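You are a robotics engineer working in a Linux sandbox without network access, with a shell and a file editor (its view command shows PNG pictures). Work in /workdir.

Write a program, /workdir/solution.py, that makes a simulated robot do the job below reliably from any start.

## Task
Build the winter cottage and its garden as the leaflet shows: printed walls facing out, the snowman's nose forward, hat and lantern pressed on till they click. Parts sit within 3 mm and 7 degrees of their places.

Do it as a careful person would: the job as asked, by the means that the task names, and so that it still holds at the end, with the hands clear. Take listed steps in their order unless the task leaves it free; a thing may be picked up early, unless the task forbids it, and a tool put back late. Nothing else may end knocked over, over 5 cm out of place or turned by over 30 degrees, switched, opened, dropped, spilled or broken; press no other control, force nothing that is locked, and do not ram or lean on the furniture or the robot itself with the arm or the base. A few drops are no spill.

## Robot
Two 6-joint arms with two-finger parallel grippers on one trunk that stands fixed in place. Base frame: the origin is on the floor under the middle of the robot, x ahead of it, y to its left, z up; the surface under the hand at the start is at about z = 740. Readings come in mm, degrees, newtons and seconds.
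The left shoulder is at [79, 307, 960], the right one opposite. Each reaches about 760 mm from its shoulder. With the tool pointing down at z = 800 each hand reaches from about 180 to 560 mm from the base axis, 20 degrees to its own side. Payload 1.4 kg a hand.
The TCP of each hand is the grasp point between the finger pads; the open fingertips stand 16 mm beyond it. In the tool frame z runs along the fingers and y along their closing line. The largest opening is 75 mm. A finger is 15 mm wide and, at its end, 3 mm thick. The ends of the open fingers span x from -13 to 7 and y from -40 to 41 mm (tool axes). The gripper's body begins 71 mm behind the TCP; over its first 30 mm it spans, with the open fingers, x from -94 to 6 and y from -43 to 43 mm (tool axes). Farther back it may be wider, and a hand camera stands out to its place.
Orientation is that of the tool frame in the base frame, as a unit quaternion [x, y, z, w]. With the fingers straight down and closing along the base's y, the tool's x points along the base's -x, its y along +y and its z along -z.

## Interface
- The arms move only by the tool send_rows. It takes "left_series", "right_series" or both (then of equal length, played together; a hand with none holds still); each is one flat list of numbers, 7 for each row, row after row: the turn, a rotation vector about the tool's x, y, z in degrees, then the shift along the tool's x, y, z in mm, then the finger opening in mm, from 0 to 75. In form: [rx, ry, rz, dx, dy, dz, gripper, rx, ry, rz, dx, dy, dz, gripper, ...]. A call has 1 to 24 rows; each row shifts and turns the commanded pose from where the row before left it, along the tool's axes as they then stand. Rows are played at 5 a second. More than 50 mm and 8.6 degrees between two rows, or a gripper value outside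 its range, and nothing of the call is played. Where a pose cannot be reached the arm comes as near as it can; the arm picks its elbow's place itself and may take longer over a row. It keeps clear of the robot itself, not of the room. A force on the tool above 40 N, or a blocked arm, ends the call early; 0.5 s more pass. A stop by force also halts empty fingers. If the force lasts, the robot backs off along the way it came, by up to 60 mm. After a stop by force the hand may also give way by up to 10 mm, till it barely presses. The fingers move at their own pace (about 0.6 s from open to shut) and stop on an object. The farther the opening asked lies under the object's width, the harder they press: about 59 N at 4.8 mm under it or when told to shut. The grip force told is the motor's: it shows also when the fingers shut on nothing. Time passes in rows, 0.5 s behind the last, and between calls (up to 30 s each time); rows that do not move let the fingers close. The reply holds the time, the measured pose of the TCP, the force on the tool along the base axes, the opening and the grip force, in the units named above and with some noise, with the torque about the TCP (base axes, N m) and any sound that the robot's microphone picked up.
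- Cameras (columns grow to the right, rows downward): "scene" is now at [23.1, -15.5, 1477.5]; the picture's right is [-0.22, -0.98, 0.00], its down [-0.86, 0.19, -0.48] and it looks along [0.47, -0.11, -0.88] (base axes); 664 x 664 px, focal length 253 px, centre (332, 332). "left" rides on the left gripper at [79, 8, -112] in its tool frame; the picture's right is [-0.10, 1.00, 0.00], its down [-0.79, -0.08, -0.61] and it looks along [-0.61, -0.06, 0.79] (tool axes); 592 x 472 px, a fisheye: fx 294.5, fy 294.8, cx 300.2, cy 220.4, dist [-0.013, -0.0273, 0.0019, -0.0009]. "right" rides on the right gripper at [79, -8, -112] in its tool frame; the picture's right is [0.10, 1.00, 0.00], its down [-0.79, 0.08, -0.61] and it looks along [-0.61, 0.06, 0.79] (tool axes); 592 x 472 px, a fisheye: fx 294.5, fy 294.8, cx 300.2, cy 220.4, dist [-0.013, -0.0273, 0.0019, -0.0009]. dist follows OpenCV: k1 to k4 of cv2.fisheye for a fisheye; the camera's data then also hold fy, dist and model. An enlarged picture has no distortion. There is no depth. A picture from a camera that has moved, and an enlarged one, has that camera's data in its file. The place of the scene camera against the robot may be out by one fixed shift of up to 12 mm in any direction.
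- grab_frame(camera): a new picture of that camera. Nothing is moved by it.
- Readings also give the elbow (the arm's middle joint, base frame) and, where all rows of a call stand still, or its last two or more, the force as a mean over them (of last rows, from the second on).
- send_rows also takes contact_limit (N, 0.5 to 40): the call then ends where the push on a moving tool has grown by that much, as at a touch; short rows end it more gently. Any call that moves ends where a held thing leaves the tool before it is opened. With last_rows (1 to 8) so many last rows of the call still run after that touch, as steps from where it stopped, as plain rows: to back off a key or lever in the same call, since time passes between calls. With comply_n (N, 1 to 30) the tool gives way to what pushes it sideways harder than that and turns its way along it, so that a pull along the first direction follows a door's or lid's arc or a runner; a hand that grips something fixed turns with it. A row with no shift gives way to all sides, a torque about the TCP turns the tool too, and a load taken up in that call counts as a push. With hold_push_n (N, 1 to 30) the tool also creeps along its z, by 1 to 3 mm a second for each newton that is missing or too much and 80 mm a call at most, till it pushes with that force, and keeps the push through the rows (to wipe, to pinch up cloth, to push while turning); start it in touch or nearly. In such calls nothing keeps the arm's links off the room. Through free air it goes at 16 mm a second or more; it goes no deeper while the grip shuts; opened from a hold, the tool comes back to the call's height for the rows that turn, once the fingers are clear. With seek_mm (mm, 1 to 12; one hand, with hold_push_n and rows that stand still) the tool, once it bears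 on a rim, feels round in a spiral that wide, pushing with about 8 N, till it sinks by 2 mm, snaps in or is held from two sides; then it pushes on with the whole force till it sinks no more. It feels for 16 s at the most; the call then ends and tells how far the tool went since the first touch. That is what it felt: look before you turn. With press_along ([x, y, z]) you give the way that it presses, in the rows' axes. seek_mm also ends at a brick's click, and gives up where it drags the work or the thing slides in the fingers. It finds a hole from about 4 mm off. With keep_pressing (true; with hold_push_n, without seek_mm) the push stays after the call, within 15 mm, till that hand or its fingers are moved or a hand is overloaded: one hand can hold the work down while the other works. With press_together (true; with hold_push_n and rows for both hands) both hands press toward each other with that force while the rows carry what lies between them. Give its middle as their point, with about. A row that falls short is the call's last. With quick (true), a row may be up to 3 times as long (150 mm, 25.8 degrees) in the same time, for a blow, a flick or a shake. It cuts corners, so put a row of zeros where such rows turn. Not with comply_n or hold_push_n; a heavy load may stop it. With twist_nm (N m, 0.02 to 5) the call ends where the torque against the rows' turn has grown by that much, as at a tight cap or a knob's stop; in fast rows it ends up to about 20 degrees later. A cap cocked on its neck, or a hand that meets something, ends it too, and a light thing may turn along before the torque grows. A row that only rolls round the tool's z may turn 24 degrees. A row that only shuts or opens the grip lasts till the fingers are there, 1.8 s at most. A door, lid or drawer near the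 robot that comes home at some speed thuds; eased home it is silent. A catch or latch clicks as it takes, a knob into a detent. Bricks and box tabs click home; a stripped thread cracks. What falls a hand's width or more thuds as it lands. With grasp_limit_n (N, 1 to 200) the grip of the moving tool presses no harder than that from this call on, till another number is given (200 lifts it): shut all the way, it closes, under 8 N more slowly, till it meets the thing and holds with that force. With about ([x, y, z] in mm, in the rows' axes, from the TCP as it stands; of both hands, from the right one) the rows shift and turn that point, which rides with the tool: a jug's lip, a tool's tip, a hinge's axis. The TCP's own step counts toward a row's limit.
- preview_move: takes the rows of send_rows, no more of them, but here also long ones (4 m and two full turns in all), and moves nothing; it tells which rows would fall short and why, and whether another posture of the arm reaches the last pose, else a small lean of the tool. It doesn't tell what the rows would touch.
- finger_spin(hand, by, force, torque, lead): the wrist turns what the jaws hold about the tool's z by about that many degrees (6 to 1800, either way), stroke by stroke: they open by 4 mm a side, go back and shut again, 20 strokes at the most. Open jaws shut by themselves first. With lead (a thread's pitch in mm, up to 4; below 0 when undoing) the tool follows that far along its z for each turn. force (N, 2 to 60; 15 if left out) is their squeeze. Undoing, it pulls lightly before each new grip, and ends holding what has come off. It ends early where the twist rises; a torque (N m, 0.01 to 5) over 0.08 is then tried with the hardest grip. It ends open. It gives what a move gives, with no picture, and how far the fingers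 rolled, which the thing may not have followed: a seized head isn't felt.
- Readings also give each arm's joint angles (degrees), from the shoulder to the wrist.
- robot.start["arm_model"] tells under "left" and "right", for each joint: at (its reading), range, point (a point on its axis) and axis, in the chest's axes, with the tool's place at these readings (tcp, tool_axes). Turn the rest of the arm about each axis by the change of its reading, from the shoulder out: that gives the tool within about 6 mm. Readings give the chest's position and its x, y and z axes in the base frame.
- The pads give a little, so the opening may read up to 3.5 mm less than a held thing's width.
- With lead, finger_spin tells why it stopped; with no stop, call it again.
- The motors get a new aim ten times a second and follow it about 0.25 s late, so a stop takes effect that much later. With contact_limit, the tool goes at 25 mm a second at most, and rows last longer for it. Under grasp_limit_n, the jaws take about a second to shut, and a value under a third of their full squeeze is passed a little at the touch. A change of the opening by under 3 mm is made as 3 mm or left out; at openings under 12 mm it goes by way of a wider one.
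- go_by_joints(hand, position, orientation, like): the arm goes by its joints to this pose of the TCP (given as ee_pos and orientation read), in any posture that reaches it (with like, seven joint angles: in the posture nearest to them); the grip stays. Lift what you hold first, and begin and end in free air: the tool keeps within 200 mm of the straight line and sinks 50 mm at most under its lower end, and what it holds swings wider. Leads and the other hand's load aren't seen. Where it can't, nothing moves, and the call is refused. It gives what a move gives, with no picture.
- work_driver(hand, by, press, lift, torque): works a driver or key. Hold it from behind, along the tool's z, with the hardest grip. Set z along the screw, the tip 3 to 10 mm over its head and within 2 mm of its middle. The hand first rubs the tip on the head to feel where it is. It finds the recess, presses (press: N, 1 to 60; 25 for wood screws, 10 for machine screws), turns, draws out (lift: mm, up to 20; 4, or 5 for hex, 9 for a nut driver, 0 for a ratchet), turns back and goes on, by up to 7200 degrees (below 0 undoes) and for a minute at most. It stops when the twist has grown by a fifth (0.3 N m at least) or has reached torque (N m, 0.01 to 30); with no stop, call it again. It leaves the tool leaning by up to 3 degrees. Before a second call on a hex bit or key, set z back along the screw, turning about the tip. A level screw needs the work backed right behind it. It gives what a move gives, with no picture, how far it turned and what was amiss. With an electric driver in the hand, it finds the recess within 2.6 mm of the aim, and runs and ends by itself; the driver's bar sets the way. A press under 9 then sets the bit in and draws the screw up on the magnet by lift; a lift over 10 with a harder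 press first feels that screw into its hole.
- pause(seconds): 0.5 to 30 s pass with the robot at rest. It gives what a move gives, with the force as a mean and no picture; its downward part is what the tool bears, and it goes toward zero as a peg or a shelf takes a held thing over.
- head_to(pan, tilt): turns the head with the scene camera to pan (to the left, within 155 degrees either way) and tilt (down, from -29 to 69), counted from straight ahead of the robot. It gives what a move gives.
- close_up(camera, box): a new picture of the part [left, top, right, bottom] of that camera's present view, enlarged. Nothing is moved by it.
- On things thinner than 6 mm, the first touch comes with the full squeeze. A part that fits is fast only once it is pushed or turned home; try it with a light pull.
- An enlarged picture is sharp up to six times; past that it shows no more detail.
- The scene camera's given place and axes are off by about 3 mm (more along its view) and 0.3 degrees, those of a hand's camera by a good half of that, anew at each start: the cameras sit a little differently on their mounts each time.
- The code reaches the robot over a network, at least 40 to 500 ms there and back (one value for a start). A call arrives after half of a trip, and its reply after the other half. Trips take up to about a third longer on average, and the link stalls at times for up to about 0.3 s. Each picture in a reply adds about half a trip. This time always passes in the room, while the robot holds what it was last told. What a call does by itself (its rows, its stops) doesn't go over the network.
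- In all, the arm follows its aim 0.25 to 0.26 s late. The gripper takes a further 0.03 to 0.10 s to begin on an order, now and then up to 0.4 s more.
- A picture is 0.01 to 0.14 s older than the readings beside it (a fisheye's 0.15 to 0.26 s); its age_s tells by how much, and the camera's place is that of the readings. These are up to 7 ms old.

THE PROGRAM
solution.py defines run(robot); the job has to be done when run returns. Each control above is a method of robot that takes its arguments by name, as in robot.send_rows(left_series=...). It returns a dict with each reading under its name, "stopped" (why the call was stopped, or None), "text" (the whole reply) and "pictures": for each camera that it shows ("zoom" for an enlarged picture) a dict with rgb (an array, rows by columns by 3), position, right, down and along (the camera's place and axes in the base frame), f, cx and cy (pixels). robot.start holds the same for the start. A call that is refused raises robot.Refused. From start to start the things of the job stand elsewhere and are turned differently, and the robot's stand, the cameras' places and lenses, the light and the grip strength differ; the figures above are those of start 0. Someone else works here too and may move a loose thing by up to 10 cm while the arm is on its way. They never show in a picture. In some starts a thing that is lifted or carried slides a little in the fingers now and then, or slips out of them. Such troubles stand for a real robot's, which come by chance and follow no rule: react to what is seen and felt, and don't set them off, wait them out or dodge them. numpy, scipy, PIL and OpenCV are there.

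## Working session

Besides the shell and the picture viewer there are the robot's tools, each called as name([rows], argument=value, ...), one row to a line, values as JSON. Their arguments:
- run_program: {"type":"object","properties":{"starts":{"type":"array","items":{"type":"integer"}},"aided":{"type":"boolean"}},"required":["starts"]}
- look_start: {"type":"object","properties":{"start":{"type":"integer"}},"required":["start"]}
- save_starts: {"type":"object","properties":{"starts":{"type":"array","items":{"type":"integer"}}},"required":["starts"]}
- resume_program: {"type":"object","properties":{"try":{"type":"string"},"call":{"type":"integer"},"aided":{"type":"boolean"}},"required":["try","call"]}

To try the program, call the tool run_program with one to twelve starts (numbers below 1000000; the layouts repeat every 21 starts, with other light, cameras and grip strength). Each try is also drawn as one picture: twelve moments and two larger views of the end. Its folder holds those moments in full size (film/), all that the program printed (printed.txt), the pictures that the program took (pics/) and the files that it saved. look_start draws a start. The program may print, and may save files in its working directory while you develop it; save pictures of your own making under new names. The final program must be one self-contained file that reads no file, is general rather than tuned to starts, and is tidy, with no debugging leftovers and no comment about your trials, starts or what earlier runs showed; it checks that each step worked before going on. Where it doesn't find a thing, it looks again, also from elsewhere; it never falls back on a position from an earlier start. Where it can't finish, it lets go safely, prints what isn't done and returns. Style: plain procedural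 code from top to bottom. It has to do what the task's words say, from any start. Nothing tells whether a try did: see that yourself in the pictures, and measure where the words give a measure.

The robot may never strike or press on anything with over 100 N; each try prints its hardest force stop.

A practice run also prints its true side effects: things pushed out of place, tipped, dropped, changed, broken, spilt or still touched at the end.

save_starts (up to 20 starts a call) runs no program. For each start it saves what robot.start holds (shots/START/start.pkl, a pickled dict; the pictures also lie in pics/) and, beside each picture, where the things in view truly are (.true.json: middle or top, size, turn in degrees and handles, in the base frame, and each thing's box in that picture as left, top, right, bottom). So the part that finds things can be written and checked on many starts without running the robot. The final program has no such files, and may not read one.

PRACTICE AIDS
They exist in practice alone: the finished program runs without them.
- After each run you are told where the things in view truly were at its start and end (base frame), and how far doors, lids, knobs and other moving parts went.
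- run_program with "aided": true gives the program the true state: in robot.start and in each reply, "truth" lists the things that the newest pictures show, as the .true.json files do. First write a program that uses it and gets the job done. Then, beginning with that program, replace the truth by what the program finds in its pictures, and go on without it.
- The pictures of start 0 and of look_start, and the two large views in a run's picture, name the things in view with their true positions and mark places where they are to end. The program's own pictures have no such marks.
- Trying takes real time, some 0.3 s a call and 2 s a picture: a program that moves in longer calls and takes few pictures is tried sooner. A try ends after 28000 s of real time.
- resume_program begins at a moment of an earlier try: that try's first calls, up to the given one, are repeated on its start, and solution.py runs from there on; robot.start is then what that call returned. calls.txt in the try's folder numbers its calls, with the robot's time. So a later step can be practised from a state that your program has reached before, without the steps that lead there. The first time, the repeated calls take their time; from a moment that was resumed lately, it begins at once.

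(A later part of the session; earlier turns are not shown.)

```bash
cd /workdir/dev; cat room.py plan.py job.py main.py
```

```text
# ---------------------------------------------------------------- room for the hand

MAP_CORNER, MAP_SIZE = np.array([0, -750]), (950, 1450)
CLOUDS = {}
PLATE = whole([solid(box(-120, 164, -405, 405, 789, 860))], [], [], None, [])  # it carries the arms


def hand_cloud(hand, opening):
    """Points all over the hand and wrist, in the tool's axes."""
    key = hand, int(np.ceil(opening / 2))
    if key not in CLOUDS:
        pieces = [piece["corners"] for piece in hand_shape(hand, 2 * key[1])["solids"]]
        pieces += [np.vstack([ring(r, z, 8, (89, 11 * SIDE[hand])) for r, z in ball(18, -123, -141, -105)]),
                   np.vstack([ring(42, z, 8, (-44, 0)) for z in (-205, -145)])]
        CLOUDS[key] = np.vstack([np.vstack([corners, surface_points(corners, 5 if corners[:, 2].max() > 0 else 10)[:, :3]])
                                 for corners in pieces])
    return CLOUDS[key]


def placed(poses, cloud):
    return cloud @ poses[:, :3, :3].transpose(0, 2, 1) + poses[:, None, :3, 3]


def at_trunk(points, margin, plate_only=False):
    """Whether any of each row of points lies at the plate that carries the arms, under it, or at their shoulders."""
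    x, y, z = np.moveaxis(points, -1, 0)
    plate = (x < 164 + margin) & (np.abs(y) < 405 + margin) & (z < 860 + margin) & (z > (789 - margin) * plate_only)
    return (plate | (np.hypot(x - 72, np.abs(y) - 300) < 54 + margin) & (z > 850) & (z < 1020)).any(-1)


def meets_trunk(arm, poses, cloud, leeway=0, plate_only=False):
    """Whether the hand at each pose is too near the robot's body, either truly or as its motors read it."""
    points = placed(poses, cloud)
    meets = at_trunk(points, -2 - leeway, plate_only)
    for k in np.nonzero(at_trunk(points, 40) & ~meets)[0]:
        read = forward(arm["hand"], joints_for(arm, poses[k]) - arm["errors"][OFFSETS])
        meets[k] = at_trunk(apply(read, cloud), 10 - 1.5 * leeway, plate_only)
    return meets


def laden_cloud(cell, arm, opening):
    """Points all over the hand and what it holds, in the tool's axes."""
    cloud = hand_cloud(arm["hand"], max(arm["width"], opening))
    if arm["holds"]:
        thing = cell["things"][arm["holds"]]
        cloud = np.vstack([cloud, apply(thing["grip"], thing["form"]["skin"][::2, :3])])
    return cloud


def off_trunk(cell, arm, T):
    """The tool pose T, drawn forward as far as it takes to have the hand out from under the plate."""
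    poses = np.array([pose(None, (x, 0, 0)) @ T for x in range(0, 49, 4)])
    return poses[meets_trunk(arm, poses, laden_cloud(cell, arm, arm["opening"])[::2], 1).argmin()]


def relief(thing):
    """The top of a thing in mm over the table, on a grid of 1 mm: (where it lies on the map, heights)."""
    if thing.get("relief") is None or thing["relief"][0] is not thing["T"]:
        corners = apply(thing["T"], thing["form"]["corners"])[:, :2] - MAP_CORNER
        low = np.clip(corners.min(0), 0, MAP_SIZE).astype(int)
        high = np.clip(corners.max(0) + 2, 0, MAP_SIZE).astype(int)
        x, y = np.meshgrid(*(np.arange(a, b, dtype=np.float32) + c for a, b, c in zip(low, high, MAP_CORNER)), indexing="ij")
        heights = np.zeros(x.shape, np.float32)
        for piece in thing["form"]["solids"]:
            normals = piece["normals"] @ thing["T"][:3, :3].T
            top, bottom = np.full(x.shape, np.inf), np.full(x.shape, -np.inf)
            for (nx, ny, nz), offset in zip(normals, piece["offsets"] - normals @ thing["T"][:3, 3] - 0.3):
                z = -(nx * x + ny * y + offset) / (nz if abs(nz) > 1e-6 else 1e-6)
                top, bottom = (np.minimum(top, z), bottom) if nz > -1e-6 else (top, np.maximum(bottom, z))
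            heights = np.maximum(heights, np.where(top >= bottom, top - TABLE, 0))
        thing["relief"] = thing["T"], np.s_[low[0]:high[0], low[1]:high[1]], heights.clip(0, 235).round().astype(np.uint8)
    return thing["relief"][1:]


def height_map(cell, but=()):
    """The height of everything over the table; the neighbours' things at both sides count as a low wall."""
    heights = np.zeros(MAP_SIZE, np.uint8)
    if "band" in cell:
        heights[:, :int(cell["band"][0] - MAP_CORNER[1])] = heights[:, int(cell["band"][1] - MAP_CORNER[1]):] = 38
    for thing in standing(cell, but).values():
        where, top = relief(thing)
        heights[where] = np.maximum(heights[where], top)
    return heights


def widened(heights, by):
    return cv2.dilate(heights, cv2.getStructuringElement(cv2.MORPH_ELLIPSE, (2 * by + 1,) * 2))


def height_at(heights, points):
    i, j = (np.clip(points[..., k] - MAP_CORNER[k] + 0.5, 0, MAP_SIZE[k] - 1).astype(np.int32) for k in (0, 1))
    return heights[i, j] + np.float32(TABLE)


def room_maps(cell, but=()):
    """Height maps with a growing gap kept round the parts; the first must never be entered."""
    heights = height_map(cell, but)
    boards = height_map(cell, [name for name in cell["things"] if name not in BOARDS])
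    parts = np.where(heights > boards, heights, 0)
    return np.stack([np.maximum(widened(boards, gap), np.where(widened(parts, gap) > 0, widened(parts, gap) + gap, 0))
                     for gap in (2, 4, 7, 11)], -1)


def strain(arm, poses, leeway=0):
    """How awkward these tool poses are for the arm; infinite where it doesn't reach them with room to spare."""
    places = wrist_place(arm["hand"], inv(stand(arm)) @ poses)
    q = joints_at(places) - arm["errors"][OFFSETS]
    spare = np.minimum(q - JOINT_RANGE[:, 0], JOINT_RANGE[:, 1] - q) - (3, 3, 3, 9, 12, 5)
    spare[:, 0] = np.minimum(spare[:, 0], 2 * (82 - q[:, 0]))
    spare[:, 2] = REACH - np.hypot(places[:, 1], np.maximum(np.abs(places[:, 2]), places[:, 2] + 15))
    cost = 3 * np.exp(-spare.clip(0) / 12).sum(1) + ((q[:, 4] - 90) / 60) ** 2 + 0.3 * (q[:, 5] / 90) ** 2
    return np.where((spare > -leeway * np.array([1, 1, 4, 2, 2, 1])).all(1) & (places[:, 1] > 90 - 5 * leeway), cost, np.inf)


def blindness(arm, poses, maps):
    """For each tool pose, the share of the camera's view of the fingers that something stands in."""
    targets = np.array([(0, 0, 12), (25, 0, 12), (-25, 0, 12), (0, 25, 12), (0, -25, 12)])
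    lines = np.linspace(0.65 * targets + 0.35 * arm["seat"][:3, 3], arm["seat"][:3, 3], 10, axis=1)
    points = placed(poses, lines.reshape(-1, 3)).reshape(len(poses), *lines.shape)
    return ((height_at(maps[..., 0], points) > points[..., 2]).any(2) | at_trunk(points, 6, True)).mean(1)


def pose_costs(arm, poses, opening, maps, leeway=0):
    """The cost of having the open hand at each pose, having come from above.

    Leeway eases the margins of a plan, and lets a hand that leans toward the trunk reach under the plate.
    """
    cost = strain(arm, poses, leeway)
    cloud = hand_cloud(arm["hand"], opening).astype(np.float32)
    for group in np.array_split(np.nonzero(np.isfinite(cost))[0], 1 + len(cost) // 400):
        points = placed(poses[group].astype(np.float32), cloud)
        inside = (height_at(maps, points) + 0.5 - 0.7 * leeway > points[..., 2:]).any(1)
        cost[group] += np.where(inside[:, 0], np.inf, inside[:, 1:] @ (3, 1.5, 0.5))
        group = group[~inside[:, 0]]
        cost[group] += 10 * blindness(arm, poses[group], maps) ** 2
        group = group[meets_trunk(arm, poses[group], cloud[::4], leeway)]
        slips_under = (leeway > 0) & (poses[group, 0, 2] < -0.45) & ~meets_trunk(arm, poses[group], cloud[::2], leeway, True)
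        cost[group] += np.where(slips_under, 3 + 20 * np.abs(poses[group, 0, 1]), np.inf)
    return cost


# ---------------------------------------------------------------- choosing grips

GRIPS = {  # heights on the part where it may be pinched, where along the fingers, its width there, the squeeze (N)
    "tea light": ([13.5], 11, 36, 20), "roof": ([66], 7, 18, 30),
    "window gable": ([55, 68], 4, 3, 40), "door gable": ([55, 68], 4, 3, 40), "side wall": ([42], 4, 3, 40),
    "fence": ([17], 6, 3, 40), "gate post": ([30], 6, 12, 30),
    "green tree": ([33], 13, 29, 15), "teal tree": ([29], 13, 26, 15), "gold tree": ([26], 13, 23, 15),
    "snowman body": ([25.5], 9, 28.6, 25), "lamp post": ([23], 11, 10.4, 30),
    "snowman head": ([8.5], 11.5, 22, 25), "hat": ([9.5], 11.5, 14, 40), "lantern": ([4.5], 12, 15, 55)}
END_GRIPS = {"fence": ([15], 9, 68, 40), "lantern": ([10.5], 13, 21, 15)}  # the same, from end to end
FLAT = WALLS + ("fence",)


def likenesses(kind):
    """The turns about its own z that leave a part looking the same."""
    count = 36 if kind in ROUND else {"gate post": 4, "fence": 2, "roof": 2}.get(kind, 1)
    return np.array([pose(turn("z", 360 * k / count)) for k in range(count)])


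def hold_of(kind, grip):
    """With the tool at this pose in a part's axes: the heights for it, where along the fingers, the width, the squeeze."""
    by_ends = kind in END_GRIPS and abs(grip[2 if kind in ROUND else 0, 1]) > 0.7
    return (END_GRIPS if by_ends else GRIPS)[kind]


def grips_of(cell, kind):
    """The tool poses in which a part may be held, in the part's axes, and how much each is disliked."""
    if kind not in cell["grips"]:
        spins = range(0, 360 // len(likenesses(kind)), 90 if kind in ("roof", "fence") else 180)
        leans = range(-75, 76, 5) if kind in FLAT else range(-130, 131, 5)
        if kind == "snowman head":
            spins, leans = (70, 80, 90, 100, 110, 250, 270, 290), leans[::2]
        turns = [(turn("z", spin) @ turn("y", -lean), min((lean / 22) ** 2, 4 + abs(lean) / 22))
                 for spin in spins for lean in leans]
        if kind == "lantern":
            turns += [(turn("z", spin) @ turn("x", roll), 3) for spin in (0, 5) for roll in (90, -90)]
        poses, costs = [], []
        for R, cost in turns:
            R = R @ DOWN
            heights, pad, width, _ = hold_of(kind, R)
            solids = hand_shape("right", width + 3)["solids"]
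            by_ends = width != GRIPS[kind][2]
            cost += 6 * by_ends + (6 * (R[1, 0] > 0) + 5 * R[0, 0] ** 2) * (kind == "snowman head")
            for k, height in enumerate(heights):
                grip = pose(R, (0, 0, height) - R @ (2 if kind == "lantern" and by_ends else 0, 0, pad))
                if (distance_to(solids, apply(inv(grip), cell["forms"][kind]["skin"][:, :3])) > 0).all():
                    poses.append(grip)
                    costs.append(cost + 0.3 * k)
        cell["grips"][kind] = np.array(poses), np.array(costs)
    return cell["grips"][kind]


def grip_costs(cell, kind, T, gap, maps, failed=(), leeway=0):
    """For each hand and grip, the least cost of holding a part that stands at T, and the tool's pose for it.

    gap: by how much the fingers are to open beyond the part; failed: (hand, tool pose) that didn't work there.
    """
    grips = grips_of(cell, kind)[0]
    poses = T @ likenesses(kind) @ grips[:, None]
    widths = np.array([hold_of(kind, grip)[2] for grip in grips])
    costs = np.zeros((2,) + poses.shape[:2])
    for k, hand in enumerate(SIDE):
        for width in set(widths):
            some = poses[widths == width]
            costs[k, widths == width] = pose_costs(cell["arms"][hand], some.reshape(-1, 4, 4),
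                                                   min(width + gap - 1.5 * leeway, 75), maps, leeway).reshape(some.shape[:2])
        for other, tool in failed:
            if other == hand:
                costs[k] += 1 + 5 * np.exp(((poses[..., :3, :3] * tool[:3, :3]).sum((2, 3)) - 3) / 0.3)
    return costs.min(2), poses[np.arange(len(grips)), costs.argmin(2)]


def pose_on(cell, on, place):
    """The pose of a place given in the axes of the thing named, or else of the robot. A pin faces as the base does."""
    if on is None:
        return place
    T = cell["things"][on]["T"]
    return T @ pose(turn("z", 0 if on in BOARDS else heading(cell["things"]["base"]["T"]) - heading(T))) @ place


def apart(thing, A, B):
    """How far two poses of a part are from each other: at its foot and its middle in mm, and in degrees."""
    alike = A @ likenesses(thing["kind"])
    off = inv(alike[(alike[:, :3, :3] * B[:3, :3]).sum((1, 2)).argmax()]) @ B
    angles = np.degrees(rotvec(off[:3, :3])) * (1, 1, thing["kind"] not in ROUND)
    return np.linalg.norm([off[:3, 3], middle_of(thing, off) - thing["form"]["centre"], angles], axis=1)


def free_spots(cell, name, maps, count):
    """Places on the table, in reach of both hands where possible, with room all round for a part."""
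    free = (maps[..., 0] == 0).astype(np.uint8)
    free[:int(cell["front"] - MAP_CORNER[0])] = 0
    points = grid(230, 560, -420, 360, 10, TABLE).reshape(-1, 3)
    room = height_at(cv2.distanceTransform(free, cv2.DIST_L2, 3), points) - TABLE
    room -= 0.8 * cell["things"][name]["form"]["radius"]
    worth = np.where(room > 10, np.minimum(room, 45) - 0.08 * np.hypot(points[:, 0] - 340, points[:, 1]), -np.inf)
    spots = []
    while len(spots) < count and np.isfinite(worth.max()):
        spots.append(points[worth.argmax()])
        worth[np.linalg.norm(points - spots[-1], axis=1) < 70] = -np.inf
    return spots


def stopovers(cell, name, maps):
    """Where a part may be put down for a new grip: (the board that it then stands in, its place)."""
    form, kind = cell["things"][name]["form"], cell["things"][name]["kind"]
    if kind in FLAT:
        slots = [("base", pose(turn("z", a), (x, y, 0))) for x, y, a in SLOTS.values()]
        slots += [("rack", pose(None, (x, y, 0))) for x, y in RACK_SLOTS]
        return [(on, place @ pose(turn("z", a))) for on, place in slots for a in (0, 180)[:2 // len(likenesses(kind))]
                if height_at(maps[..., 0], apply(pose_on(cell, on, place), grid(-41, 41, 0, 0, 2))).max() < TABLE + 20]
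    found = []
    for spot in free_spots(cell, name, maps, 5):
        for a, b in RESTS[kind][2]:
            T = at_rest(form, turn("x", a) @ turn("y", b), TABLE)
            T[:2, 3] -= apply(T, form["centre"])[:2]
            yaws = [0] if kind in ROUND and abs(T[2, 2]) > 0.99 else range(0, 360, 30)
            found += [(None, pose(turn("z", yaw), spot * (1, 1, 0)) @ T) for yaw in yaws]
    return found


def plan_move(cell, name, later=None, leeway=0):
    """The first leg of the cheapest way to bring a part to its place, with stopovers if need be, or None.

    With later, which is the cell as it will be by then, the part is to wait at its first stopover.
    """
    thing = cell["things"][name]
    kind, maps = thing["kind"], room_maps(cell, [name])
    maps_then = room_maps(later, [name]) if later else maps
    dislike = grips_of(cell, kind)[1]
    take, tools = grip_costs(cell, kind, thing["T"], 11, maps, thing["failed takes"], leeway)
    goal = pose_on(later or cell, *STEPS[name])
    onward = grip_costs(cell, kind, goal, 7, maps_then, thing["failed puts"], leeway)[0] + dislike
    stops, leg, target = [STEPS[name]], onward + (np.inf if later else 0), np.zeros(take.shape, int)
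    if (take + leg).min() > 16 and np.isfinite(take).any():
        maps = np.maximum(maps, maps_then)
        stops += stopovers(cell, name, maps)
        poses = [pose_on(cell, *stop) for stop in stops[1:]]
        rests = np.array([grip_costs(cell, kind, T, 11, maps, thing["failed stops"])[0] for T in poses])
        risks = np.array([10 if T[2, 2] > 0.99 else 14 for T in poses])
        for _ in range(3 if poses else 0):
            through = rests + dislike + ((rests + onward).min((1, 2)) + risks)[:, None, None]
            target = np.where(through.min(0) < leg, through.argmin(0) + 1, target)
            leg, onward = np.minimum(leg, through.min(0)), np.minimum(onward, through.min(0))
    best = np.unravel_index((take + leg).argmin(), take.shape)
    if not np.isfinite((take + leg)[best]):
        return plan_move(cell, name, later, leeway + 1) if leeway < 2 else None
    return {"arm": cell["arms"][list(SIDE)[best[0]]], "tool": tools[best], "stop": stops[target[best]],
            "last leg": target[best] == 0, "cost": (take + leg)[best] + 12 * leeway}


def as_built(cell, name, board=None, T=None):
    """A copy of the cell as it will be when a part's turn comes, and with a board drawn to T."""
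    later = dict(cell, things={other: dict(thing) for other, thing in cell["things"].items()})
    if board:
        move_board(later, board, T)
    for other in list(STEPS)[:list(STEPS).index(name)]:
        later["things"][other].update(T=pose_on(later, *STEPS[other]), on="base")
    return later


def plan_drag(cell, board):
    """Where to draw a board if a flat part's place in it is barely in reach; else None."""
    things, now = cell["things"], cell["things"][board]["T"]
    places = {name: STEPS[name][1] if board == "base" else inv(now) @ thing["T"]
              for name, thing in standing(cell).items() if thing["on"] == "rack"}

    def costs_at(T):
        for name, place in places.items():
            kind, maps = things[name]["kind"], room_maps(as_built(cell, name, board, T), [name])
            for spare in (8, 0):
                costs = grip_costs(cell, kind, pose(None, (spare, 0, 0)) @ T @ place, 11 if board == "rack" else 7, maps)[0]
                cost = (costs + grips_of(cell, kind)[1]).min() + 8 - spare
                if np.isfinite(cost):
                    break
            yield np.clip(cost - 5, 0, 30)

    costs = list(costs_at(now))
    if max(costs, default=0) < 5:
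        return None
    members = [other for other, thing in things.items() if other == board or thing["on"] == board]
    others = widened(height_map(cell, members), 3)
    boards = widened(height_map(cell, [other for other in things if other == board or other not in BOARDS]), 3)
    choices = [(sum(costs) - 2, None)]
    for back in (15, 28, 40):
        for angle in (0, -10, 10, -19, 19):
            T = pose(None, (-back, 0, 0)) @ things[board]["home"] @ pose(turn("z", angle))
            outline = apply(T, things[board]["form"]["skin"][:, :3])
            if (height_at(boards, outline) == TABLE).all():
                effort = 0.02 * back + (0.2 if board == "base" else 0.05) * abs(angle)
                choices.append((sum(costs_at(T)) + effort + 3 * (height_at(others, outline) > TABLE).any(), T))
    return min(choices, key=lambda choice: choice[0])[1]


def plan_handle(cell, board, T):
    """By which of its walls, and how held, a board is best drawn to T: (name, arm, tool's pose), or None."""
    choices, arms = [(np.inf, None)], list(cell["arms"].values())
    for name, thing in standing(cell).items():
        if thing["on"] == board and thing["kind"] in WALLS:
            costs, tools = grip_costs(cell, thing["kind"], thing["T"], 11, room_maps(cell, [name]), thing["failed takes"])
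            costs += grips_of(cell, thing["kind"])[1]
            costs += [strain(arm, T @ inv(cell["things"][board]["T"]) @ tools[k]) for k, arm in enumerate(arms)]
            k = np.unravel_index(costs.argmin(), costs.shape)
            choices.append((costs[k], (name, arms[k[0]], tools[k])))
    return min(choices, key=lambda choice: choice[0])[1]


def plan_aside(cell, name, board=None, T=None):
    """The move that puts a loose part aside if it will be hard to take in its turn, or a board is to run into it."""
    thing, later = cell["things"][name], as_built(cell, name, board, T)
    if thing["T"] is None or thing["on"]:
        return None
    then = plan_move(later, name)
    cost = then["cost"] if then else np.inf
    if board and distance_to(cell["forms"][board]["solids"], apply(inv(T) @ thing["T"], thing["form"]["skin"][:, :3])).min() < 4:
        cost = np.inf
    move = plan_move(cell, name, later) if cost > 18 else None
    return move if move and move["cost"] < cost - 3 else None


# ---------------------------------------------------------------- the job

GABLES = ("door gable", "window gable")
NEEDS = {"roof": ("tea light", "side wall 1", "side wall 2") + GABLES, "lantern": ("lamp post",),
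         "snowman head": ("snowman body",), "hat": ("snowman head",)}
DRAGS = {"door gable": "rack", "window gable": "base"}  # which board may be drawn nearer before a step
STEP_TIME, JOB_TIME, MOST_STOPS = 450, 2700, 6  # seconds, and stops by force, after which the robot gives up


def carry(cell, name, move):
    """Makes one planned move with a part. Tells whether the part then stands where the move was to end."""
    arm = move["arm"]
    say("plan", name, arm["hand"], "goal" if move["last leg"] else move["stop"][0], round(move["cost"], 1),
        inverse(arm["hand"], move["tool"]).round())
    done = take(cell, name, arm, move["tool"]) and put(cell, arm, *move["stop"])
    if arm["holds"]:
        set_aside(cell, arm)
    return done


def clear_the_way(cell, board=None, T=None):
    """Puts those loose parts aside that would be hard to take in their turn, or that a board would run into."""
    for name in LOOSE:
        for _ in range(3):
            move = plan_aside(cell, name, board, T)
            if move is None or carry(cell, name, move):
                break
            if cell["things"][name]["T"] is None:
                search(cell, name)


def draw_near(cell, board):
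    """Draws a board a little nearer, by a wall that stands in it, if its far slots are barely in reach."""
    things, T = cell["things"], plan_drag(cell, board)
    if T is None:
        return
    clear_the_way(cell, board, T)
    for _ in range(4):
        handle = plan_handle(cell, board, T)
        off = inv(things[board]["T"]) @ T
        if handle is None or np.linalg.norm(off[:3, 3]) < 7 and abs(heading(off)) < 4:
            return
        name, arm, tool = handle
        say("DRAG", board, name, arm["hand"], (T - things[board]["T"])[:2, 3], heading(off))
        if grasp(cell, name, arm, tool):
            start, before = tool_pose(arm), things[board]["T"]
            slot = inv(before) @ things[name]["T"]
            poses = between(start, T @ inv(before) @ start, eased(10))
            way = (poses[-1] - start)[:3, 3]
            pull = (5 if board == "base" else 2) * way / max(np.linalg.norm(way), 10)
            follow(cell, arm, poses, np.outer(np.minimum(np.arange(len(poses)) / 4, 1), pull))
            move_board(cell, board, tool_pose(arm) @ inv(start) @ before)
            let_go(cell, arm, board, slot)
            if not sight_board(cell, arm, [hand_view(cell, arm)], board, things[board]["T"][:3, 3]):
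                find_board_again(cell, board)
            say("dragged", (things[board]["T"] - T)[:2, 3], heading(inv(T) @ things[board]["T"]))


def off_place(cell, name, T):
    return apart(cell["things"][name], pose_on(cell, *STEPS[name]), T)


def in_place(cell, name):
    """Whether a part stands in its slot or hole or on its pin, though it may lean or be turned."""
    thing = cell["things"][name]
    return thing["on"] == "base" and off_place(cell, name, thing["T"])[0] < 3


def inspect(cell, name, within, arm=None):
    """Looks whether a part sits within so many mm of its place; if it seems not to, also from elsewhere."""
    thing, eyes, amiss = cell["things"][name], [], []
    for attempt in range(4):
        if attempt or arm is None:
            arm = look_at_part(cell, name, eyes)
        found = sight_seated(cell, arm, name, *STEPS[name], 1.5) if arm else None
        if found and found["shows"]:
            _, shift, angle = off_place(cell, name, found["T"])
            clear = np.degrees(np.sqrt(found["cov"][5, 5])) < 2.5
            say("check", name, "shift %.1f angle %.1f" % (shift, angle), clear)
            if name in CLICKED or clear and shift < within and angle < 2.5 + within:
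                return True
            amiss += [found["T"]] * bool(clear)
            if len(amiss) == 2:
                break
    say("BAD", name, len(amiss))
    if amiss:
        thing["T"] = amiss[-1]
    else:
        forget(thing)
    return False


def set_right(cell, name, move):
    """Grips a part that leans or is turned in its place, and rights it there. Tells whether it did."""
    arm, (on, place) = move["arm"], STEPS[name]
    say("ADJUST", name, arm["hand"], round(move["cost"], 1))
    if not grasp(cell, name, arm, move["tool"]):
        return False
    places = place @ likenesses(cell["things"][name]["kind"])
    place = places[(pose_on(cell, on, places) * load_pose(cell, arm))[:, :3, :3].sum((1, 2)).argmax()]
    goal = pose_on(cell, on, place)
    steer(cell, arm, goal, ((0, 0, 1.5), 6, (0, 0, 0)))
    inch(cell, arm, tool_for(cell, arm, goal, (0, 0, 1.5))[0], (0, 0, 0), 1.2, per_degree=0.5)
    let_go(cell, arm, on, place)
    return True


def clock(cell):
    return max(arm["t"] for arm in cell["arms"].values())


def install(cell, name, within):
    """Brings a part to its place, by way of stopovers where need be. Tells whether it is then seen to sit right."""
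    thing, end, rightings = cell["things"][name], min(clock(cell) + STEP_TIME, JOB_TIME), 0
    for _ in range(12):
        if clock(cell) > end or cell["stops"] > MOST_STOPS or rightings == 3 or thing["T"] is None and not search(cell, name):
            break
        foot, shift, angle = off_place(cell, name, thing["T"]) + (np.inf if name in CLICKED else 0)
        if shift < 1.2 and angle < 2.5:
            if inspect(cell, name, within):
                return True
            continue
        move = plan_move(cell, name)
        if move is None:
            say("NO PLAN", name)
            if thing["on"] or thing["not at"]:
                break
            forget(thing)
        elif move["last leg"] and foot < 1.8 and angle < 30:
            rightings += 1
            if set_right(cell, name, move) and inspect(cell, name, within, move["arm"]):
                return True
        elif carry(cell, name, move) and move["last leg"] and inspect(cell, name, within, move["arm"]):
            return True
    return False


def make_sure(cell, name, within=2.1):
    """Installs a part if all that it needs is in place; one that was installed before is looked at again."""
    thing = cell["things"][name]
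    if not (thing["done"] and inspect(cell, name, within)):
        thing["done"] = all(in_place(cell, other) for other in NEEDS.get(name, ())) and install(cell, name, within)
    say("RESULT", name, thing["done"])


def prepare(robot):
    """Surveys the table and learns the arms' errors. Returns all that is known, or None if the kit isn't found."""
    cell = {"robot": robot, "forms": kit_shapes(), "things": {}, "grips": {}, "stops": 0,
            "arms": {hand: new_arm(robot.start, hand) for hand in SIDE}}
    DEV["cell"] = cell
    for arm in cell["arms"].values():
        sync_command(cell, arm)
    for pan, tilt in ((0, 60), (-12, 55), (12, 65), (0, 50)):
        robot.head_to(pan=pan, tilt=tilt)
        if survey(cell):
            break
    else:
        return None
    for arm in cell["arms"].values():
        calibrate(cell, arm)
    say("front", cell["front"], "band", np.round(cell["band"]), [a["errors"][:3].round() for a in cell["arms"].values()])
    for name in LOOSE:
        if not (cell["things"][name]["sure"] or confirm(cell, name)):
            search(cell, name)
    return cell


def do_step(cell, name):
    """Does one step of the leaflet. The gables may lean till the roof is due."""
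    if name == "tea light":
        clear_the_way(cell)
    if name in DRAGS:
        draw_near(cell, DRAGS[name])
    for gable in GABLES * (name == "roof"):
        make_sure(cell, gable)
    make_sure(cell, name, 4.5 if name in GABLES else 2.1)


def guarded(cell, work, name):
    """Does a piece of the job. If it is broken off, the hands put down what they hold."""
    try:
        work(cell, name)
    except (cell["robot"].Refused, ValueError) as trouble:
        say("CRASH", __import__("traceback").format_exc()[-500:])
        print("broken off at the %s: %s" % (name, trouble))
        for arm in cell["arms"].values():
            sync_command(cell, arm)
            if arm["holds"]:
                set_aside(cell, arm)


def run(robot):
    cell = restore(robot, *RESUME) if RESUME else prepare(robot)  # DEV: cell = prepare(robot)
    if cell is None:
        print("not done: anything, as the base, the rack and the holder weren't all found")
        return
    for name in STEPS:
        if cell["things"][name]["done"]: continue  # DEV:
        checkpoint(cell, name)
        guarded(cell, do_step, name)
    checkpoint(cell, "review")
    for name in STEPS:
        if name not in NEEDS["roof"] + ("snowman body", "lamp post"):
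            guarded(cell, make_sure, name)
    park(cell)
    checkpoint(cell, "end")
    missing = [name for name in STEPS if not cell["things"][name]["done"]]
    print("not done: " + ", ".join(missing) if missing else "every part was seen in its place")
```

```bash
cd /workdir/dev; cat act.py
```

```text
# ---------------------------------------------------------------- taking and setting down

DEPTHS = {"tea light": RECESS_DEPTH, "roof": 6, "snowman head": 24, "hat": 7, "lantern": 5.5}  # how far each goes in
CLICKED = ("hat", "lantern")
PINNED = ("snowman head",) + CLICKED
GUESSES = [(0, 0), (0, 0), (0.9, 0), (-0.9, 0), (0, 0.8), (0, -0.8), (0, 0), (1.7, 0), (-1.7, 0), (0.8, 0.8),
           (-0.8, -0.8), (0.8, -0.8), (-0.8, 0.8), (0, 0)]
HOVER = 4.0


def load_of(cell, arm):
    return cell["things"][arm["holds"]]


def load_pose(cell, arm):
    return tool_pose(arm) @ load_of(cell, arm)["grip"]


def still_holds(cell, arm):
    """Whether the fingers are as far apart as the part is wide; if not, the part counts as lost."""
    if arm["holds"] and arm["width"] < max(0.8, 0.6 * load_of(cell, arm)["width"] - 1.5):
        say("LOST", arm["holds"], arm["width"])
        load_of(cell, arm).update(last=load_pose(cell, arm), T=None, on=None)
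        arm["holds"] = None
    return arm["holds"] is not None


def roomy_opening(cell, arm, name, tool, width, least):
    """How far the fingers can be opened round a part of this width, with the tool at this pose."""
    maps, openings = room_maps(cell, [name]), np.minimum(width + np.arange(least, 18, 3), 75)
    costs = [pose_costs(arm, tool[None], opening, maps, 2)[0] - 0.1 * opening for opening in openings]
    return float(openings[np.argmin(costs)])


def over_part(cell, arm, thing, tool, gap, least):
    """The tool's pose, lifted till the fingertips clear a part by the gap."""
    top = apply(thing["T"], thing["form"]["corners"])[:, 2].max()
    return off_trunk(cell, arm, lifted(tool, max(top + gap - apply(tool, (0, 0, 16))[2], least)))


def lined_up(kind, grip, planned, pad):
    """A part's pose in the hand once the pads have lined it up; planned is the tool's pose in the part's axes."""
    pinch = np.array([0, 0, pad])
    if kind not in BALLS:
        grip = shifted(grip, pinch, np.hstack([0, 0, 0, np.cross(grip[:3, :3] @ planned[:3, 1], (0, 1, 0))]))
    return pose(None, (0, -apply(grip @ planned, pinch)[1], 0)) @ grip


def grasp(cell, name, arm, tool):
    """Looks at a part from above and grips it. Tells whether the hand then holds it."""
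    thing, before = cell["things"][name], cell["things"][name]["T"]
    planned = inv(before) @ tool
    _, pad, width, squeeze = hold_of(thing["kind"], planned)
    arm["opening"] = opening = roomy_opening(cell, arm, name, tool, width, 11)
    park(cell, arm)
    if not travel(cell, arm, over_part(cell, arm, thing, tool, 10, 35)) or not sight_part(cell, arm, name):
        if thing["T"] is not None and (thing["on"] or apart(thing, before, thing["T"])[1] < 5):
            thing["failed takes"].append((arm["hand"], tool))
        return False
    tool = thing["T"] @ planned
    if not np.isfinite(pose_costs(arm, tool[None], opening - 4, room_maps(cell, [name]), 3)[0]):
        say("NO ROOM", name)
        thing["failed takes"].append((arm["hand"], tool))
        return False
    start = tool_pose(arm)
    high = start[2, 3] - tool[2, 3]
    over = off_trunk(cell, arm, lifted(tool, high - 6))
    follow(cell, arm, np.vstack([between(start, over, eased(0)), between(over, tool, eased(high / 14))]))
    within, limit = (1.8, 5) if thing["kind"] in FLAT + ("roof",) else (1.3, 4)
    if inch(cell, arm, tool, (0, 0, pad), within, per_degree=0.5) < limit:
        got = set_fingers(cell, arm, 0, grasp_limit_n=squeeze)
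        say("gripped", name, got, DEV["last"][arm["hand"] + "_grip_force"])
        if max(0.8, width - 6) < got < width + 3.5:
            grip = lined_up(thing["kind"], inv(tool_pose(arm)) @ thing["T"], planned, pad)
            haunts = [(thing["on"], inv(cell["things"][thing["on"]]["T"]) @ thing["T"])] if thing["on"] else []
            thing.update(grip=grip, gripped=grip, pad=pad, width=width, trim=np.zeros(3), touches=0, showed=0, slid=False,
                         haunts=haunts, on=arm["hand"])
            arm["holds"] = name
            return True
        set_fingers(cell, arm, opening)
    say("MISSED", name)
    thing["failed takes"].append((arm["hand"], tool))
    glide(cell, arm, off_trunk(cell, arm, lifted(tool_pose(arm), high)), 10)
    return False


def take(cell, name, arm, tool):
    """Grips a part and lifts it. Tells whether the hand then holds it."""
    if grasp(cell, name, arm, tool):
        glide(cell, arm, off_trunk(cell, arm, lifted(tool_pose(arm), 18)), 6)
    return still_holds(cell, arm)


def nearest_likeness(cell, arm, on, place):
    """A place, turned to where the hand can best set its load down, and the cost of that."""
    thing = load_of(cell, arm)
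    places = place @ likenesses(thing["kind"])
    tools = pose_on(cell, on, places) @ inv(thing["grip"])
    maps, opening = room_maps(cell), min(thing["width"] + 7, 75)
    costs = np.min([pose_costs(arm, tools, opening, maps), 15 + pose_costs(arm, tools, opening - 3, maps, 3),
                    50 + strain(arm, tools, 3)], 0)
    return places[costs.argmin()], costs.min()


def clear_rise(cell, form, goal):
    """How far over its goal a part is clear of everything."""
    points = apply(goal, form["skin"][:, :3])
    return (height_at(widened(height_map(cell), 4), points) - points[:, 2]).max()


def learn_touch(cell, arm, high):
    """The held part has landed so many mm too early: it lies lower in the hand, mostly along the line of sight."""
    thing, ray = load_of(cell, arm), load_pose(cell, arm)[:3, 3] - camera_pose(arm)[:3, 3]
    way = 1.7 * ray * ray[2] / (ray @ ray) + (0, 0, 0.16)
    thing["touches"] += 1
    step = -high * tool_pose(arm)[:3, :3].T @ way / (thing["touches"] * way[2] + 0.36)
    thing.update(trim=thing["trim"] + step, grip=pose(None, step) @ thing["grip"])
    say("touch %.1f trim" % high, thing["trim"].round(1))


def look_at_both(cell, arm, on, place, closely=True, wary=False):
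    """Finds a place against the camera and, closely, the held part in the hand. Returns the place's pose, or None."""
    thing, goal = load_of(cell, arm), pose_on(cell, on, place)
    views = [hand_view(cell, arm)]
    if closely:
        views.append(hand_view(cell, arm, np.vstack([around(thing["form"], T, 4) for T in (goal, load_pose(cell, arm))])))
    if on is None:
        sight_boards(cell, arm, views[0], goal[:3, 3])
    elif not sight_board(cell, arm, views, on if on in BOARDS else "base", goal[:3, 3]):
        return None
    elif closely and on not in BOARDS:
        found = sight_thing(cell, arm, views[1], on, cell["things"][on]["T"], spread((0.4, 0.4, 0.1), (0.1, 0.1, 0.01)))
        cell["things"][on]["T"] = found["T"]
    if closely:
        sight_load(cell, arm, dict(views[1], T=camera_pose(arm)), wary)
    return pose_on(cell, on, place)


def goal_axes(cell, arm, goal):
    """The pose of the part's leading end at its goal, with y along the fingers' closing line and z up."""
    thing = load_of(cell, arm)
    across = (goal @ inv(thing["grip"]))[:3, 1] * (1, 1, 0)
    if thing["kind"] in FLAT:
        across = goal[:3, 1] * np.copysign(1, across @ goal[:3, 1] + 0.3)
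    across /= np.linalg.norm(across)
    end = (0, 0, -PEG_DEPTH if thing["kind"] in FLAT else 0)
    return pose(np.stack([np.cross(across, (0, 0, 1)), across, (0, 0, 1)], 1), apply(goal, end))


def off_goal(cell, arm, goal):
    """How far the held part's leading end is from its goal: along, across, up."""
    axes = goal_axes(cell, arm, goal)
    return (inv(axes) @ load_pose(cell, arm) @ inv(goal) @ axes)[:3, 3]


def tool_for(cell, arm, goal, row):
    """The tool's pose, and the part's leading end in its axes, for a row.

    A row tells that end's place (along, across and up from its goal), and may add the part's tilt and roll.
    """
    axes, row = goal_axes(cell, arm, goal), np.hstack([row, 0, 0])
    tool = inv(axes) @ goal @ inv(load_of(cell, arm)["grip"])
    return axes @ pose(turn("y", row[3]) @ turn("x", row[4]), row[:3]) @ tool, inv(tool)[:3, 3]


def steer(cell, arm, goal, *stops):
    """Moves the held part from stop to stop: (row, steps to take, push in N by then). Returns where it then is."""
    poses, pushes = [tool_pose(arm)], [np.zeros(3)]
    for row, count, push in stops:
        T, spot = tool_for(cell, arm, goal, row)
        poses += list(between(poses[-1], T, np.arange(1, count + 1) / count, spot))
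        pushes += list(np.linspace(pushes[-1], push, count + 1)[1:])
    follow(cell, arm, poses[1:], np.array(pushes[1:]) @ goal_axes(cell, arm, goal)[:3, :3].T, spot)
    off = off_goal(cell, arm, goal)
    say("steer to", np.round(stops[-1][0], 1), "off", off.round(1), DEV["last"][arm["hand"] + "_contact_force"], arm["width"])
    return off


def hover(cell, arm, goal, row):
    """Glides to where the shoulder alone will lower the held part to this row."""
    T, spot = tool_for(cell, arm, goal, row)
    glide(cell, arm, stand(arm) @ forward(arm["hand"], on_arc(arm, joints_for(arm, T), spot, HOVER)), 6)


def dip(cell, arm, goal, row, within):
    """Lines the hovering part up over this row, and lowers it till it lands or is a little past it.

    Returns where it then is, or None if the arm doesn't get it there.
    """
    T, spot = tool_for(cell, arm, goal, row)
    if inch(cell, arm, T, spot, within, HOVER, 0.35 if load_of(cell, arm)["kind"] in FLAT else 0.16) > 6:
        say("NO DIP")
        return None
    q, high = link_angles(arm), off_goal(cell, arm, goal)[2] - row[2] + 2
    play(cell, arm, [on_arc(arm, q, spot, -high * share) for share in (0.2, 0.45, 0.7, 1)],
         np.outer((0, 0, 0, 0.7), (0, 0, -1)), spot)
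    say("dip to", np.round(row, 1), "off", off_goal(cell, arm, goal).round(1))
    return off_goal(cell, arm, goal)


def pass_gables(cell, arm, goal):
    """Lowers a side wall between the gables, one corner first. Tells whether it got between them."""
    for attempt, s in enumerate(slants(cell, arm, goal, [(-3 * s, 0, 60, 6 * s) for s in (1, -1)])[:, 3].tolist() * 3):
        s, back = np.sign(s), 3 + attempt // 2
        hover(cell, arm, goal, (-back * s, 0, 65, 6 * s))
        if dip(cell, arm, goal, (-back * s, 0, 65, 6 * s), 1.0) is None:
            continue
        off = steer(cell, arm, goal, ((-back * s, 0, 60, 6 * s), 2, (0, 0, 0)), ((0.3 * s, 0, 60, 6 * s), 3, (0.3 * s, 0, 0)),
                    ((0.6 * s, 0, 53, 3.5 * s), 4, (0.3 * s, 0, 0)), ((0, 0, 47, 1.5 * s), 2, (0, 0, -0.5)))
        if off[2] < 52:
            steer(cell, arm, goal, ((0, 0, 22), 5, (0, 0, 0)))
            return True
        steer(cell, arm, goal, ((off[0], off[1], 70, 3 * s), 4, (0, 0, 0)))
    return False


def slants(cell, arm, goal, rows):
    """Those of these rows that leave the hand most room, the best first."""
    tools = np.array([tool_for(cell, arm, goal, row)[0] for row in rows])
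    costs = pose_costs(arm, tools, arm["width"], room_maps(cell), 2)
    order = np.argsort(costs, kind="stable")
    return np.array(rows, float)[order[costs[order] <= costs.min() + 4]]


def first_touch(cell, arm, goal, attempt):
    """The row at which a part is to touch: upright over its goal, or aslant and beside it, to be slid in."""
    kind = load_of(cell, arm)["kind"]
    depth = DEPTHS.get(kind, PEG_DEPTH)
    if kind in FLAT:
        tilt, back = (2, 1.2) if kind == "side wall" else (4, 2.5)
        rows = [(-back * s, -2.2 * side, depth + 0.13 + 0.35 * tilt, tilt * s, -5 * side)
                for s, side in ((1, 1), (-1, -1), (-1, 1), (1, -1))]
    elif kind in PINNED or kind == "roof" or attempt % 3 == 0:
        return np.hstack([GUESSES[attempt if kind in PINNED else attempt // 3], depth, 0, 0])
    else:
        roll = 3.5 if kind == "tea light" else 5
        rows = [(0, -2 * side, depth + 0.9, 0, -roll * side) for side in (1, -1)]
    rows = slants(cell, arm, goal, rows)
    return rows[attempt % len(rows)]


def slide_in(cell, arm, goal, row, depth):
    """Slides a part that stands aslant beside its slot or hole across till it hooks in, then rights it."""
    along, across, rim, tilt, roll = row
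    s, side = np.sign(tilt), -np.sign(across)
    return steer(cell, arm, goal, ((along, 1.5 * side, rim - 2, tilt, roll), 5, (0, 2.2 * side, -1.2)),
                 ((along, 0.3 * side, rim - 3.5, tilt, roll), 2, (0, 0.7 * side, -1.5)),
                 ((s, 0, rim - 3.5, tilt, roll / 2), 3, (1.5 * s, 0, -1.2)),
                 ((s, 0, depth - 5), 3, (s, 0, -1.2)), ((0, 0, depth - 6), 2, (0, 0, -1.5)))


def seat(cell, arm, goal, off):
    """Lowers a part that has gone in to the bottom, with a wiggle where it sticks. Returns its height then."""
    while off[2] > 9:
        before, off = off[2], steer(cell, arm, goal, ((0, 0, off[2] - 7), 3, (0, 0, -0.5)))
        if off[2] > before - 2:
            break
    off = steer(cell, arm, goal, ((off[0] / 2, off[1] / 2, -2), 3, (0, 0, -2)), ((off[0] / 2, off[1] / 2, -2), 1, (0, 0, -3)))
    if off[2] > 1.5 and arm["holds"] not in CLICKED:
        ways = [(1, 0), (0, 1), (-1, 0), (0, -1), (0.5, 0), (0, 0)]
        off = steer(cell, arm, goal, *[((x, y, -2, x, y), 2, (1.5 * x, 1.5 * y, -3.5)) for x, y in ways])
    return off[2]


def press_home(cell, arm, goal):
    """Presses the held part straight down till it clicks; harder only if it stays in line. Tells whether it clicked."""
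    for force, astray in ((12, 4.5), (18, 3.5), (25, 3.5)):
        x, y, z = off_goal(cell, arm, goal)
        if arm["snapped"] or np.hypot(x, y) > astray or z < -3.5:
            break
        steer(cell, arm, goal, *[((x / 2, y / 2, -1), count, (0, 0, -push)) for count, push in ((7, force), (2, force), (4, 1))])
    return arm["snapped"]


def try_fit(cell, arm, goal, row, depth, first):
    """Sets the hovering part down at this row and feels whether it goes in. Returns where it then is, or None."""
    off = dip(cell, arm, goal, row, 1.0 if row[4] else 0.5)
    if off is None:
        return None
    if not row[4]:
        off = steer(cell, arm, goal, ((off[0], off[1], depth - 6), 3, (0, 0, -1)))
        if depth - 2.6 < off[2] < depth + 4:
            learn_touch(cell, arm, off[2] - depth + 0.4)
        return off
    learn_touch(cell, arm, np.clip(off[2] - row[2], -2.5, 4))
    if first and abs(off[2] - row[2]) > 1.5:
        hover(cell, arm, goal, row)
        dip(cell, arm, goal, row, 1.0)
    return slide_in(cell, arm, goal, row, depth)


def insert(cell, arm, on, place):
    """Works the held part into a slot or hole, or onto a pin. Tells whether it went in."""
    kind, goal = load_of(cell, arm)["kind"], pose_on(cell, on, place)
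    depth = DEPTHS.get(kind, PEG_DEPTH)
    if kind == "side wall" and clear_rise(cell, cell["forms"][kind], goal) > 40 and not pass_gables(cell, arm, goal):
        return False
    arm["snapped"], troubles = False, 0
    for attempt in range(len(GUESSES) if kind in PINNED else 8):
        row = first_touch(cell, arm, goal, attempt)
        hover(cell, arm, goal, row)
        goal = look_at_both(cell, arm, on, place, attempt > 0 or kind in PINNED, attempt > 2 and attempt % 2)
        if goal is None or not still_holds(cell, arm):
            return False
        off = try_fit(cell, arm, goal, row, depth, attempt == 0)
        if off is None or np.hypot(*off[:2]) > 8:
            troubles += 1
        elif off[2] < depth - 2.6:
            high = seat(cell, arm, goal, off)
            if press_home(cell, arm, goal) if kind in CLICKED else high < min(3, 0.45 * depth):
                say("IN", arm["holds"], "attempt", attempt, "high %.1f" % off_goal(cell, arm, goal)[2])
                return True
            troubles += 2 * (kind in CLICKED)
        off = off_goal(cell, arm, goal)
        steer(cell, arm, goal, ((off[0], off[1], depth + 6), 2 + int(abs(depth + 6 - off[2]) / 4), (0, 0, 0)))
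        if not still_holds(cell, arm) or troubles > 2:
            break
    return False


def let_go(cell, arm, on, place):
    """Opens the fingers round the part, which now stands in this place, and lifts them clear of it."""
    name, thing = arm["holds"], load_of(cell, arm)
    play(cell, arm, [link_angles(arm)] * 2, np.outer((1, 0), (0, 0, -1)))
    set_fingers(cell, arm, roomy_opening(cell, arm, name, tool_pose(arm), thing["width"], 8))
    thing.update(T=pose_on(cell, on, place), on=on if on in BOARDS or on is None else "base", haunts=[])
    thing["failed takes"], thing["not at"], arm["holds"] = [], [], None
    glide(cell, arm, over_part(cell, arm, thing, tool_pose(arm), 8, 25), 12)


def put(cell, arm, on, place):
    """Carries the held part to a place on a board, a pin or the table, and leaves it there. Tells whether it did."""
    thing = load_of(cell, arm)
    place = nearest_likeness(cell, arm, on, place)[0]
    goal = pose_on(cell, on, place)
    there = travel(cell, arm, lifted(goal, clear_rise(cell, thing["form"], goal) + 11) @ inv(thing["grip"]))
    thing["haunts"] += [(on, place)] if on else []
    if not still_holds(cell, arm):
        return False
    done = there and look_at_both(cell, arm, on, place) is not None and (on is None or insert(cell, arm, on, place))
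    if done and on is None:
        hover(cell, arm, goal, (0, 0, 1))
        steer(cell, arm, goal, ((0, 0, -2), 4, (0, 0, -0.5)))
    if not still_holds(cell, arm):
        return False
    if done:
        let_go(cell, arm, on, place)
    else:
        say("GAVE UP", arm["holds"])
        at_goal = np.linalg.norm((goal - pose_on(cell, *STEPS[arm["holds"]]))[:3, 3]) < 3
        thing["failed puts" if at_goal else "failed stops"].append((arm["hand"], goal @ inv(thing["grip"])))
    return done


def set_aside(cell, arm):
    """Puts the held part down wherever the hand can."""
    name, thing, maps = arm["holds"], load_of(cell, arm), room_maps(cell)
    stops = stopovers(cell, name, maps)
    costs = [nearest_likeness(cell, arm, on, place)[1] + 4 * (place[2, 2] < 0.99) for on, place in stops]
    for k in np.argsort(costs)[:5]:
        if arm["holds"] and costs[k] < 50:
            put(cell, arm, *stops[k])
    if arm["holds"]:
        say("DUMP", name)
        T = at_rest(thing["form"], load_pose(cell, arm)[:3, :3], TABLE + 1)
        T[:2, 3] = (free_spots(cell, name, maps, 1) or [middle_of(thing)])[0][:2]
        travel(cell, arm, lifted(T, max(0, clear_rise(cell, thing["form"], T))) @ inv(thing["grip"]))
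        let_go(cell, arm, None, T)
        thing.update(last=T, T=None)
```

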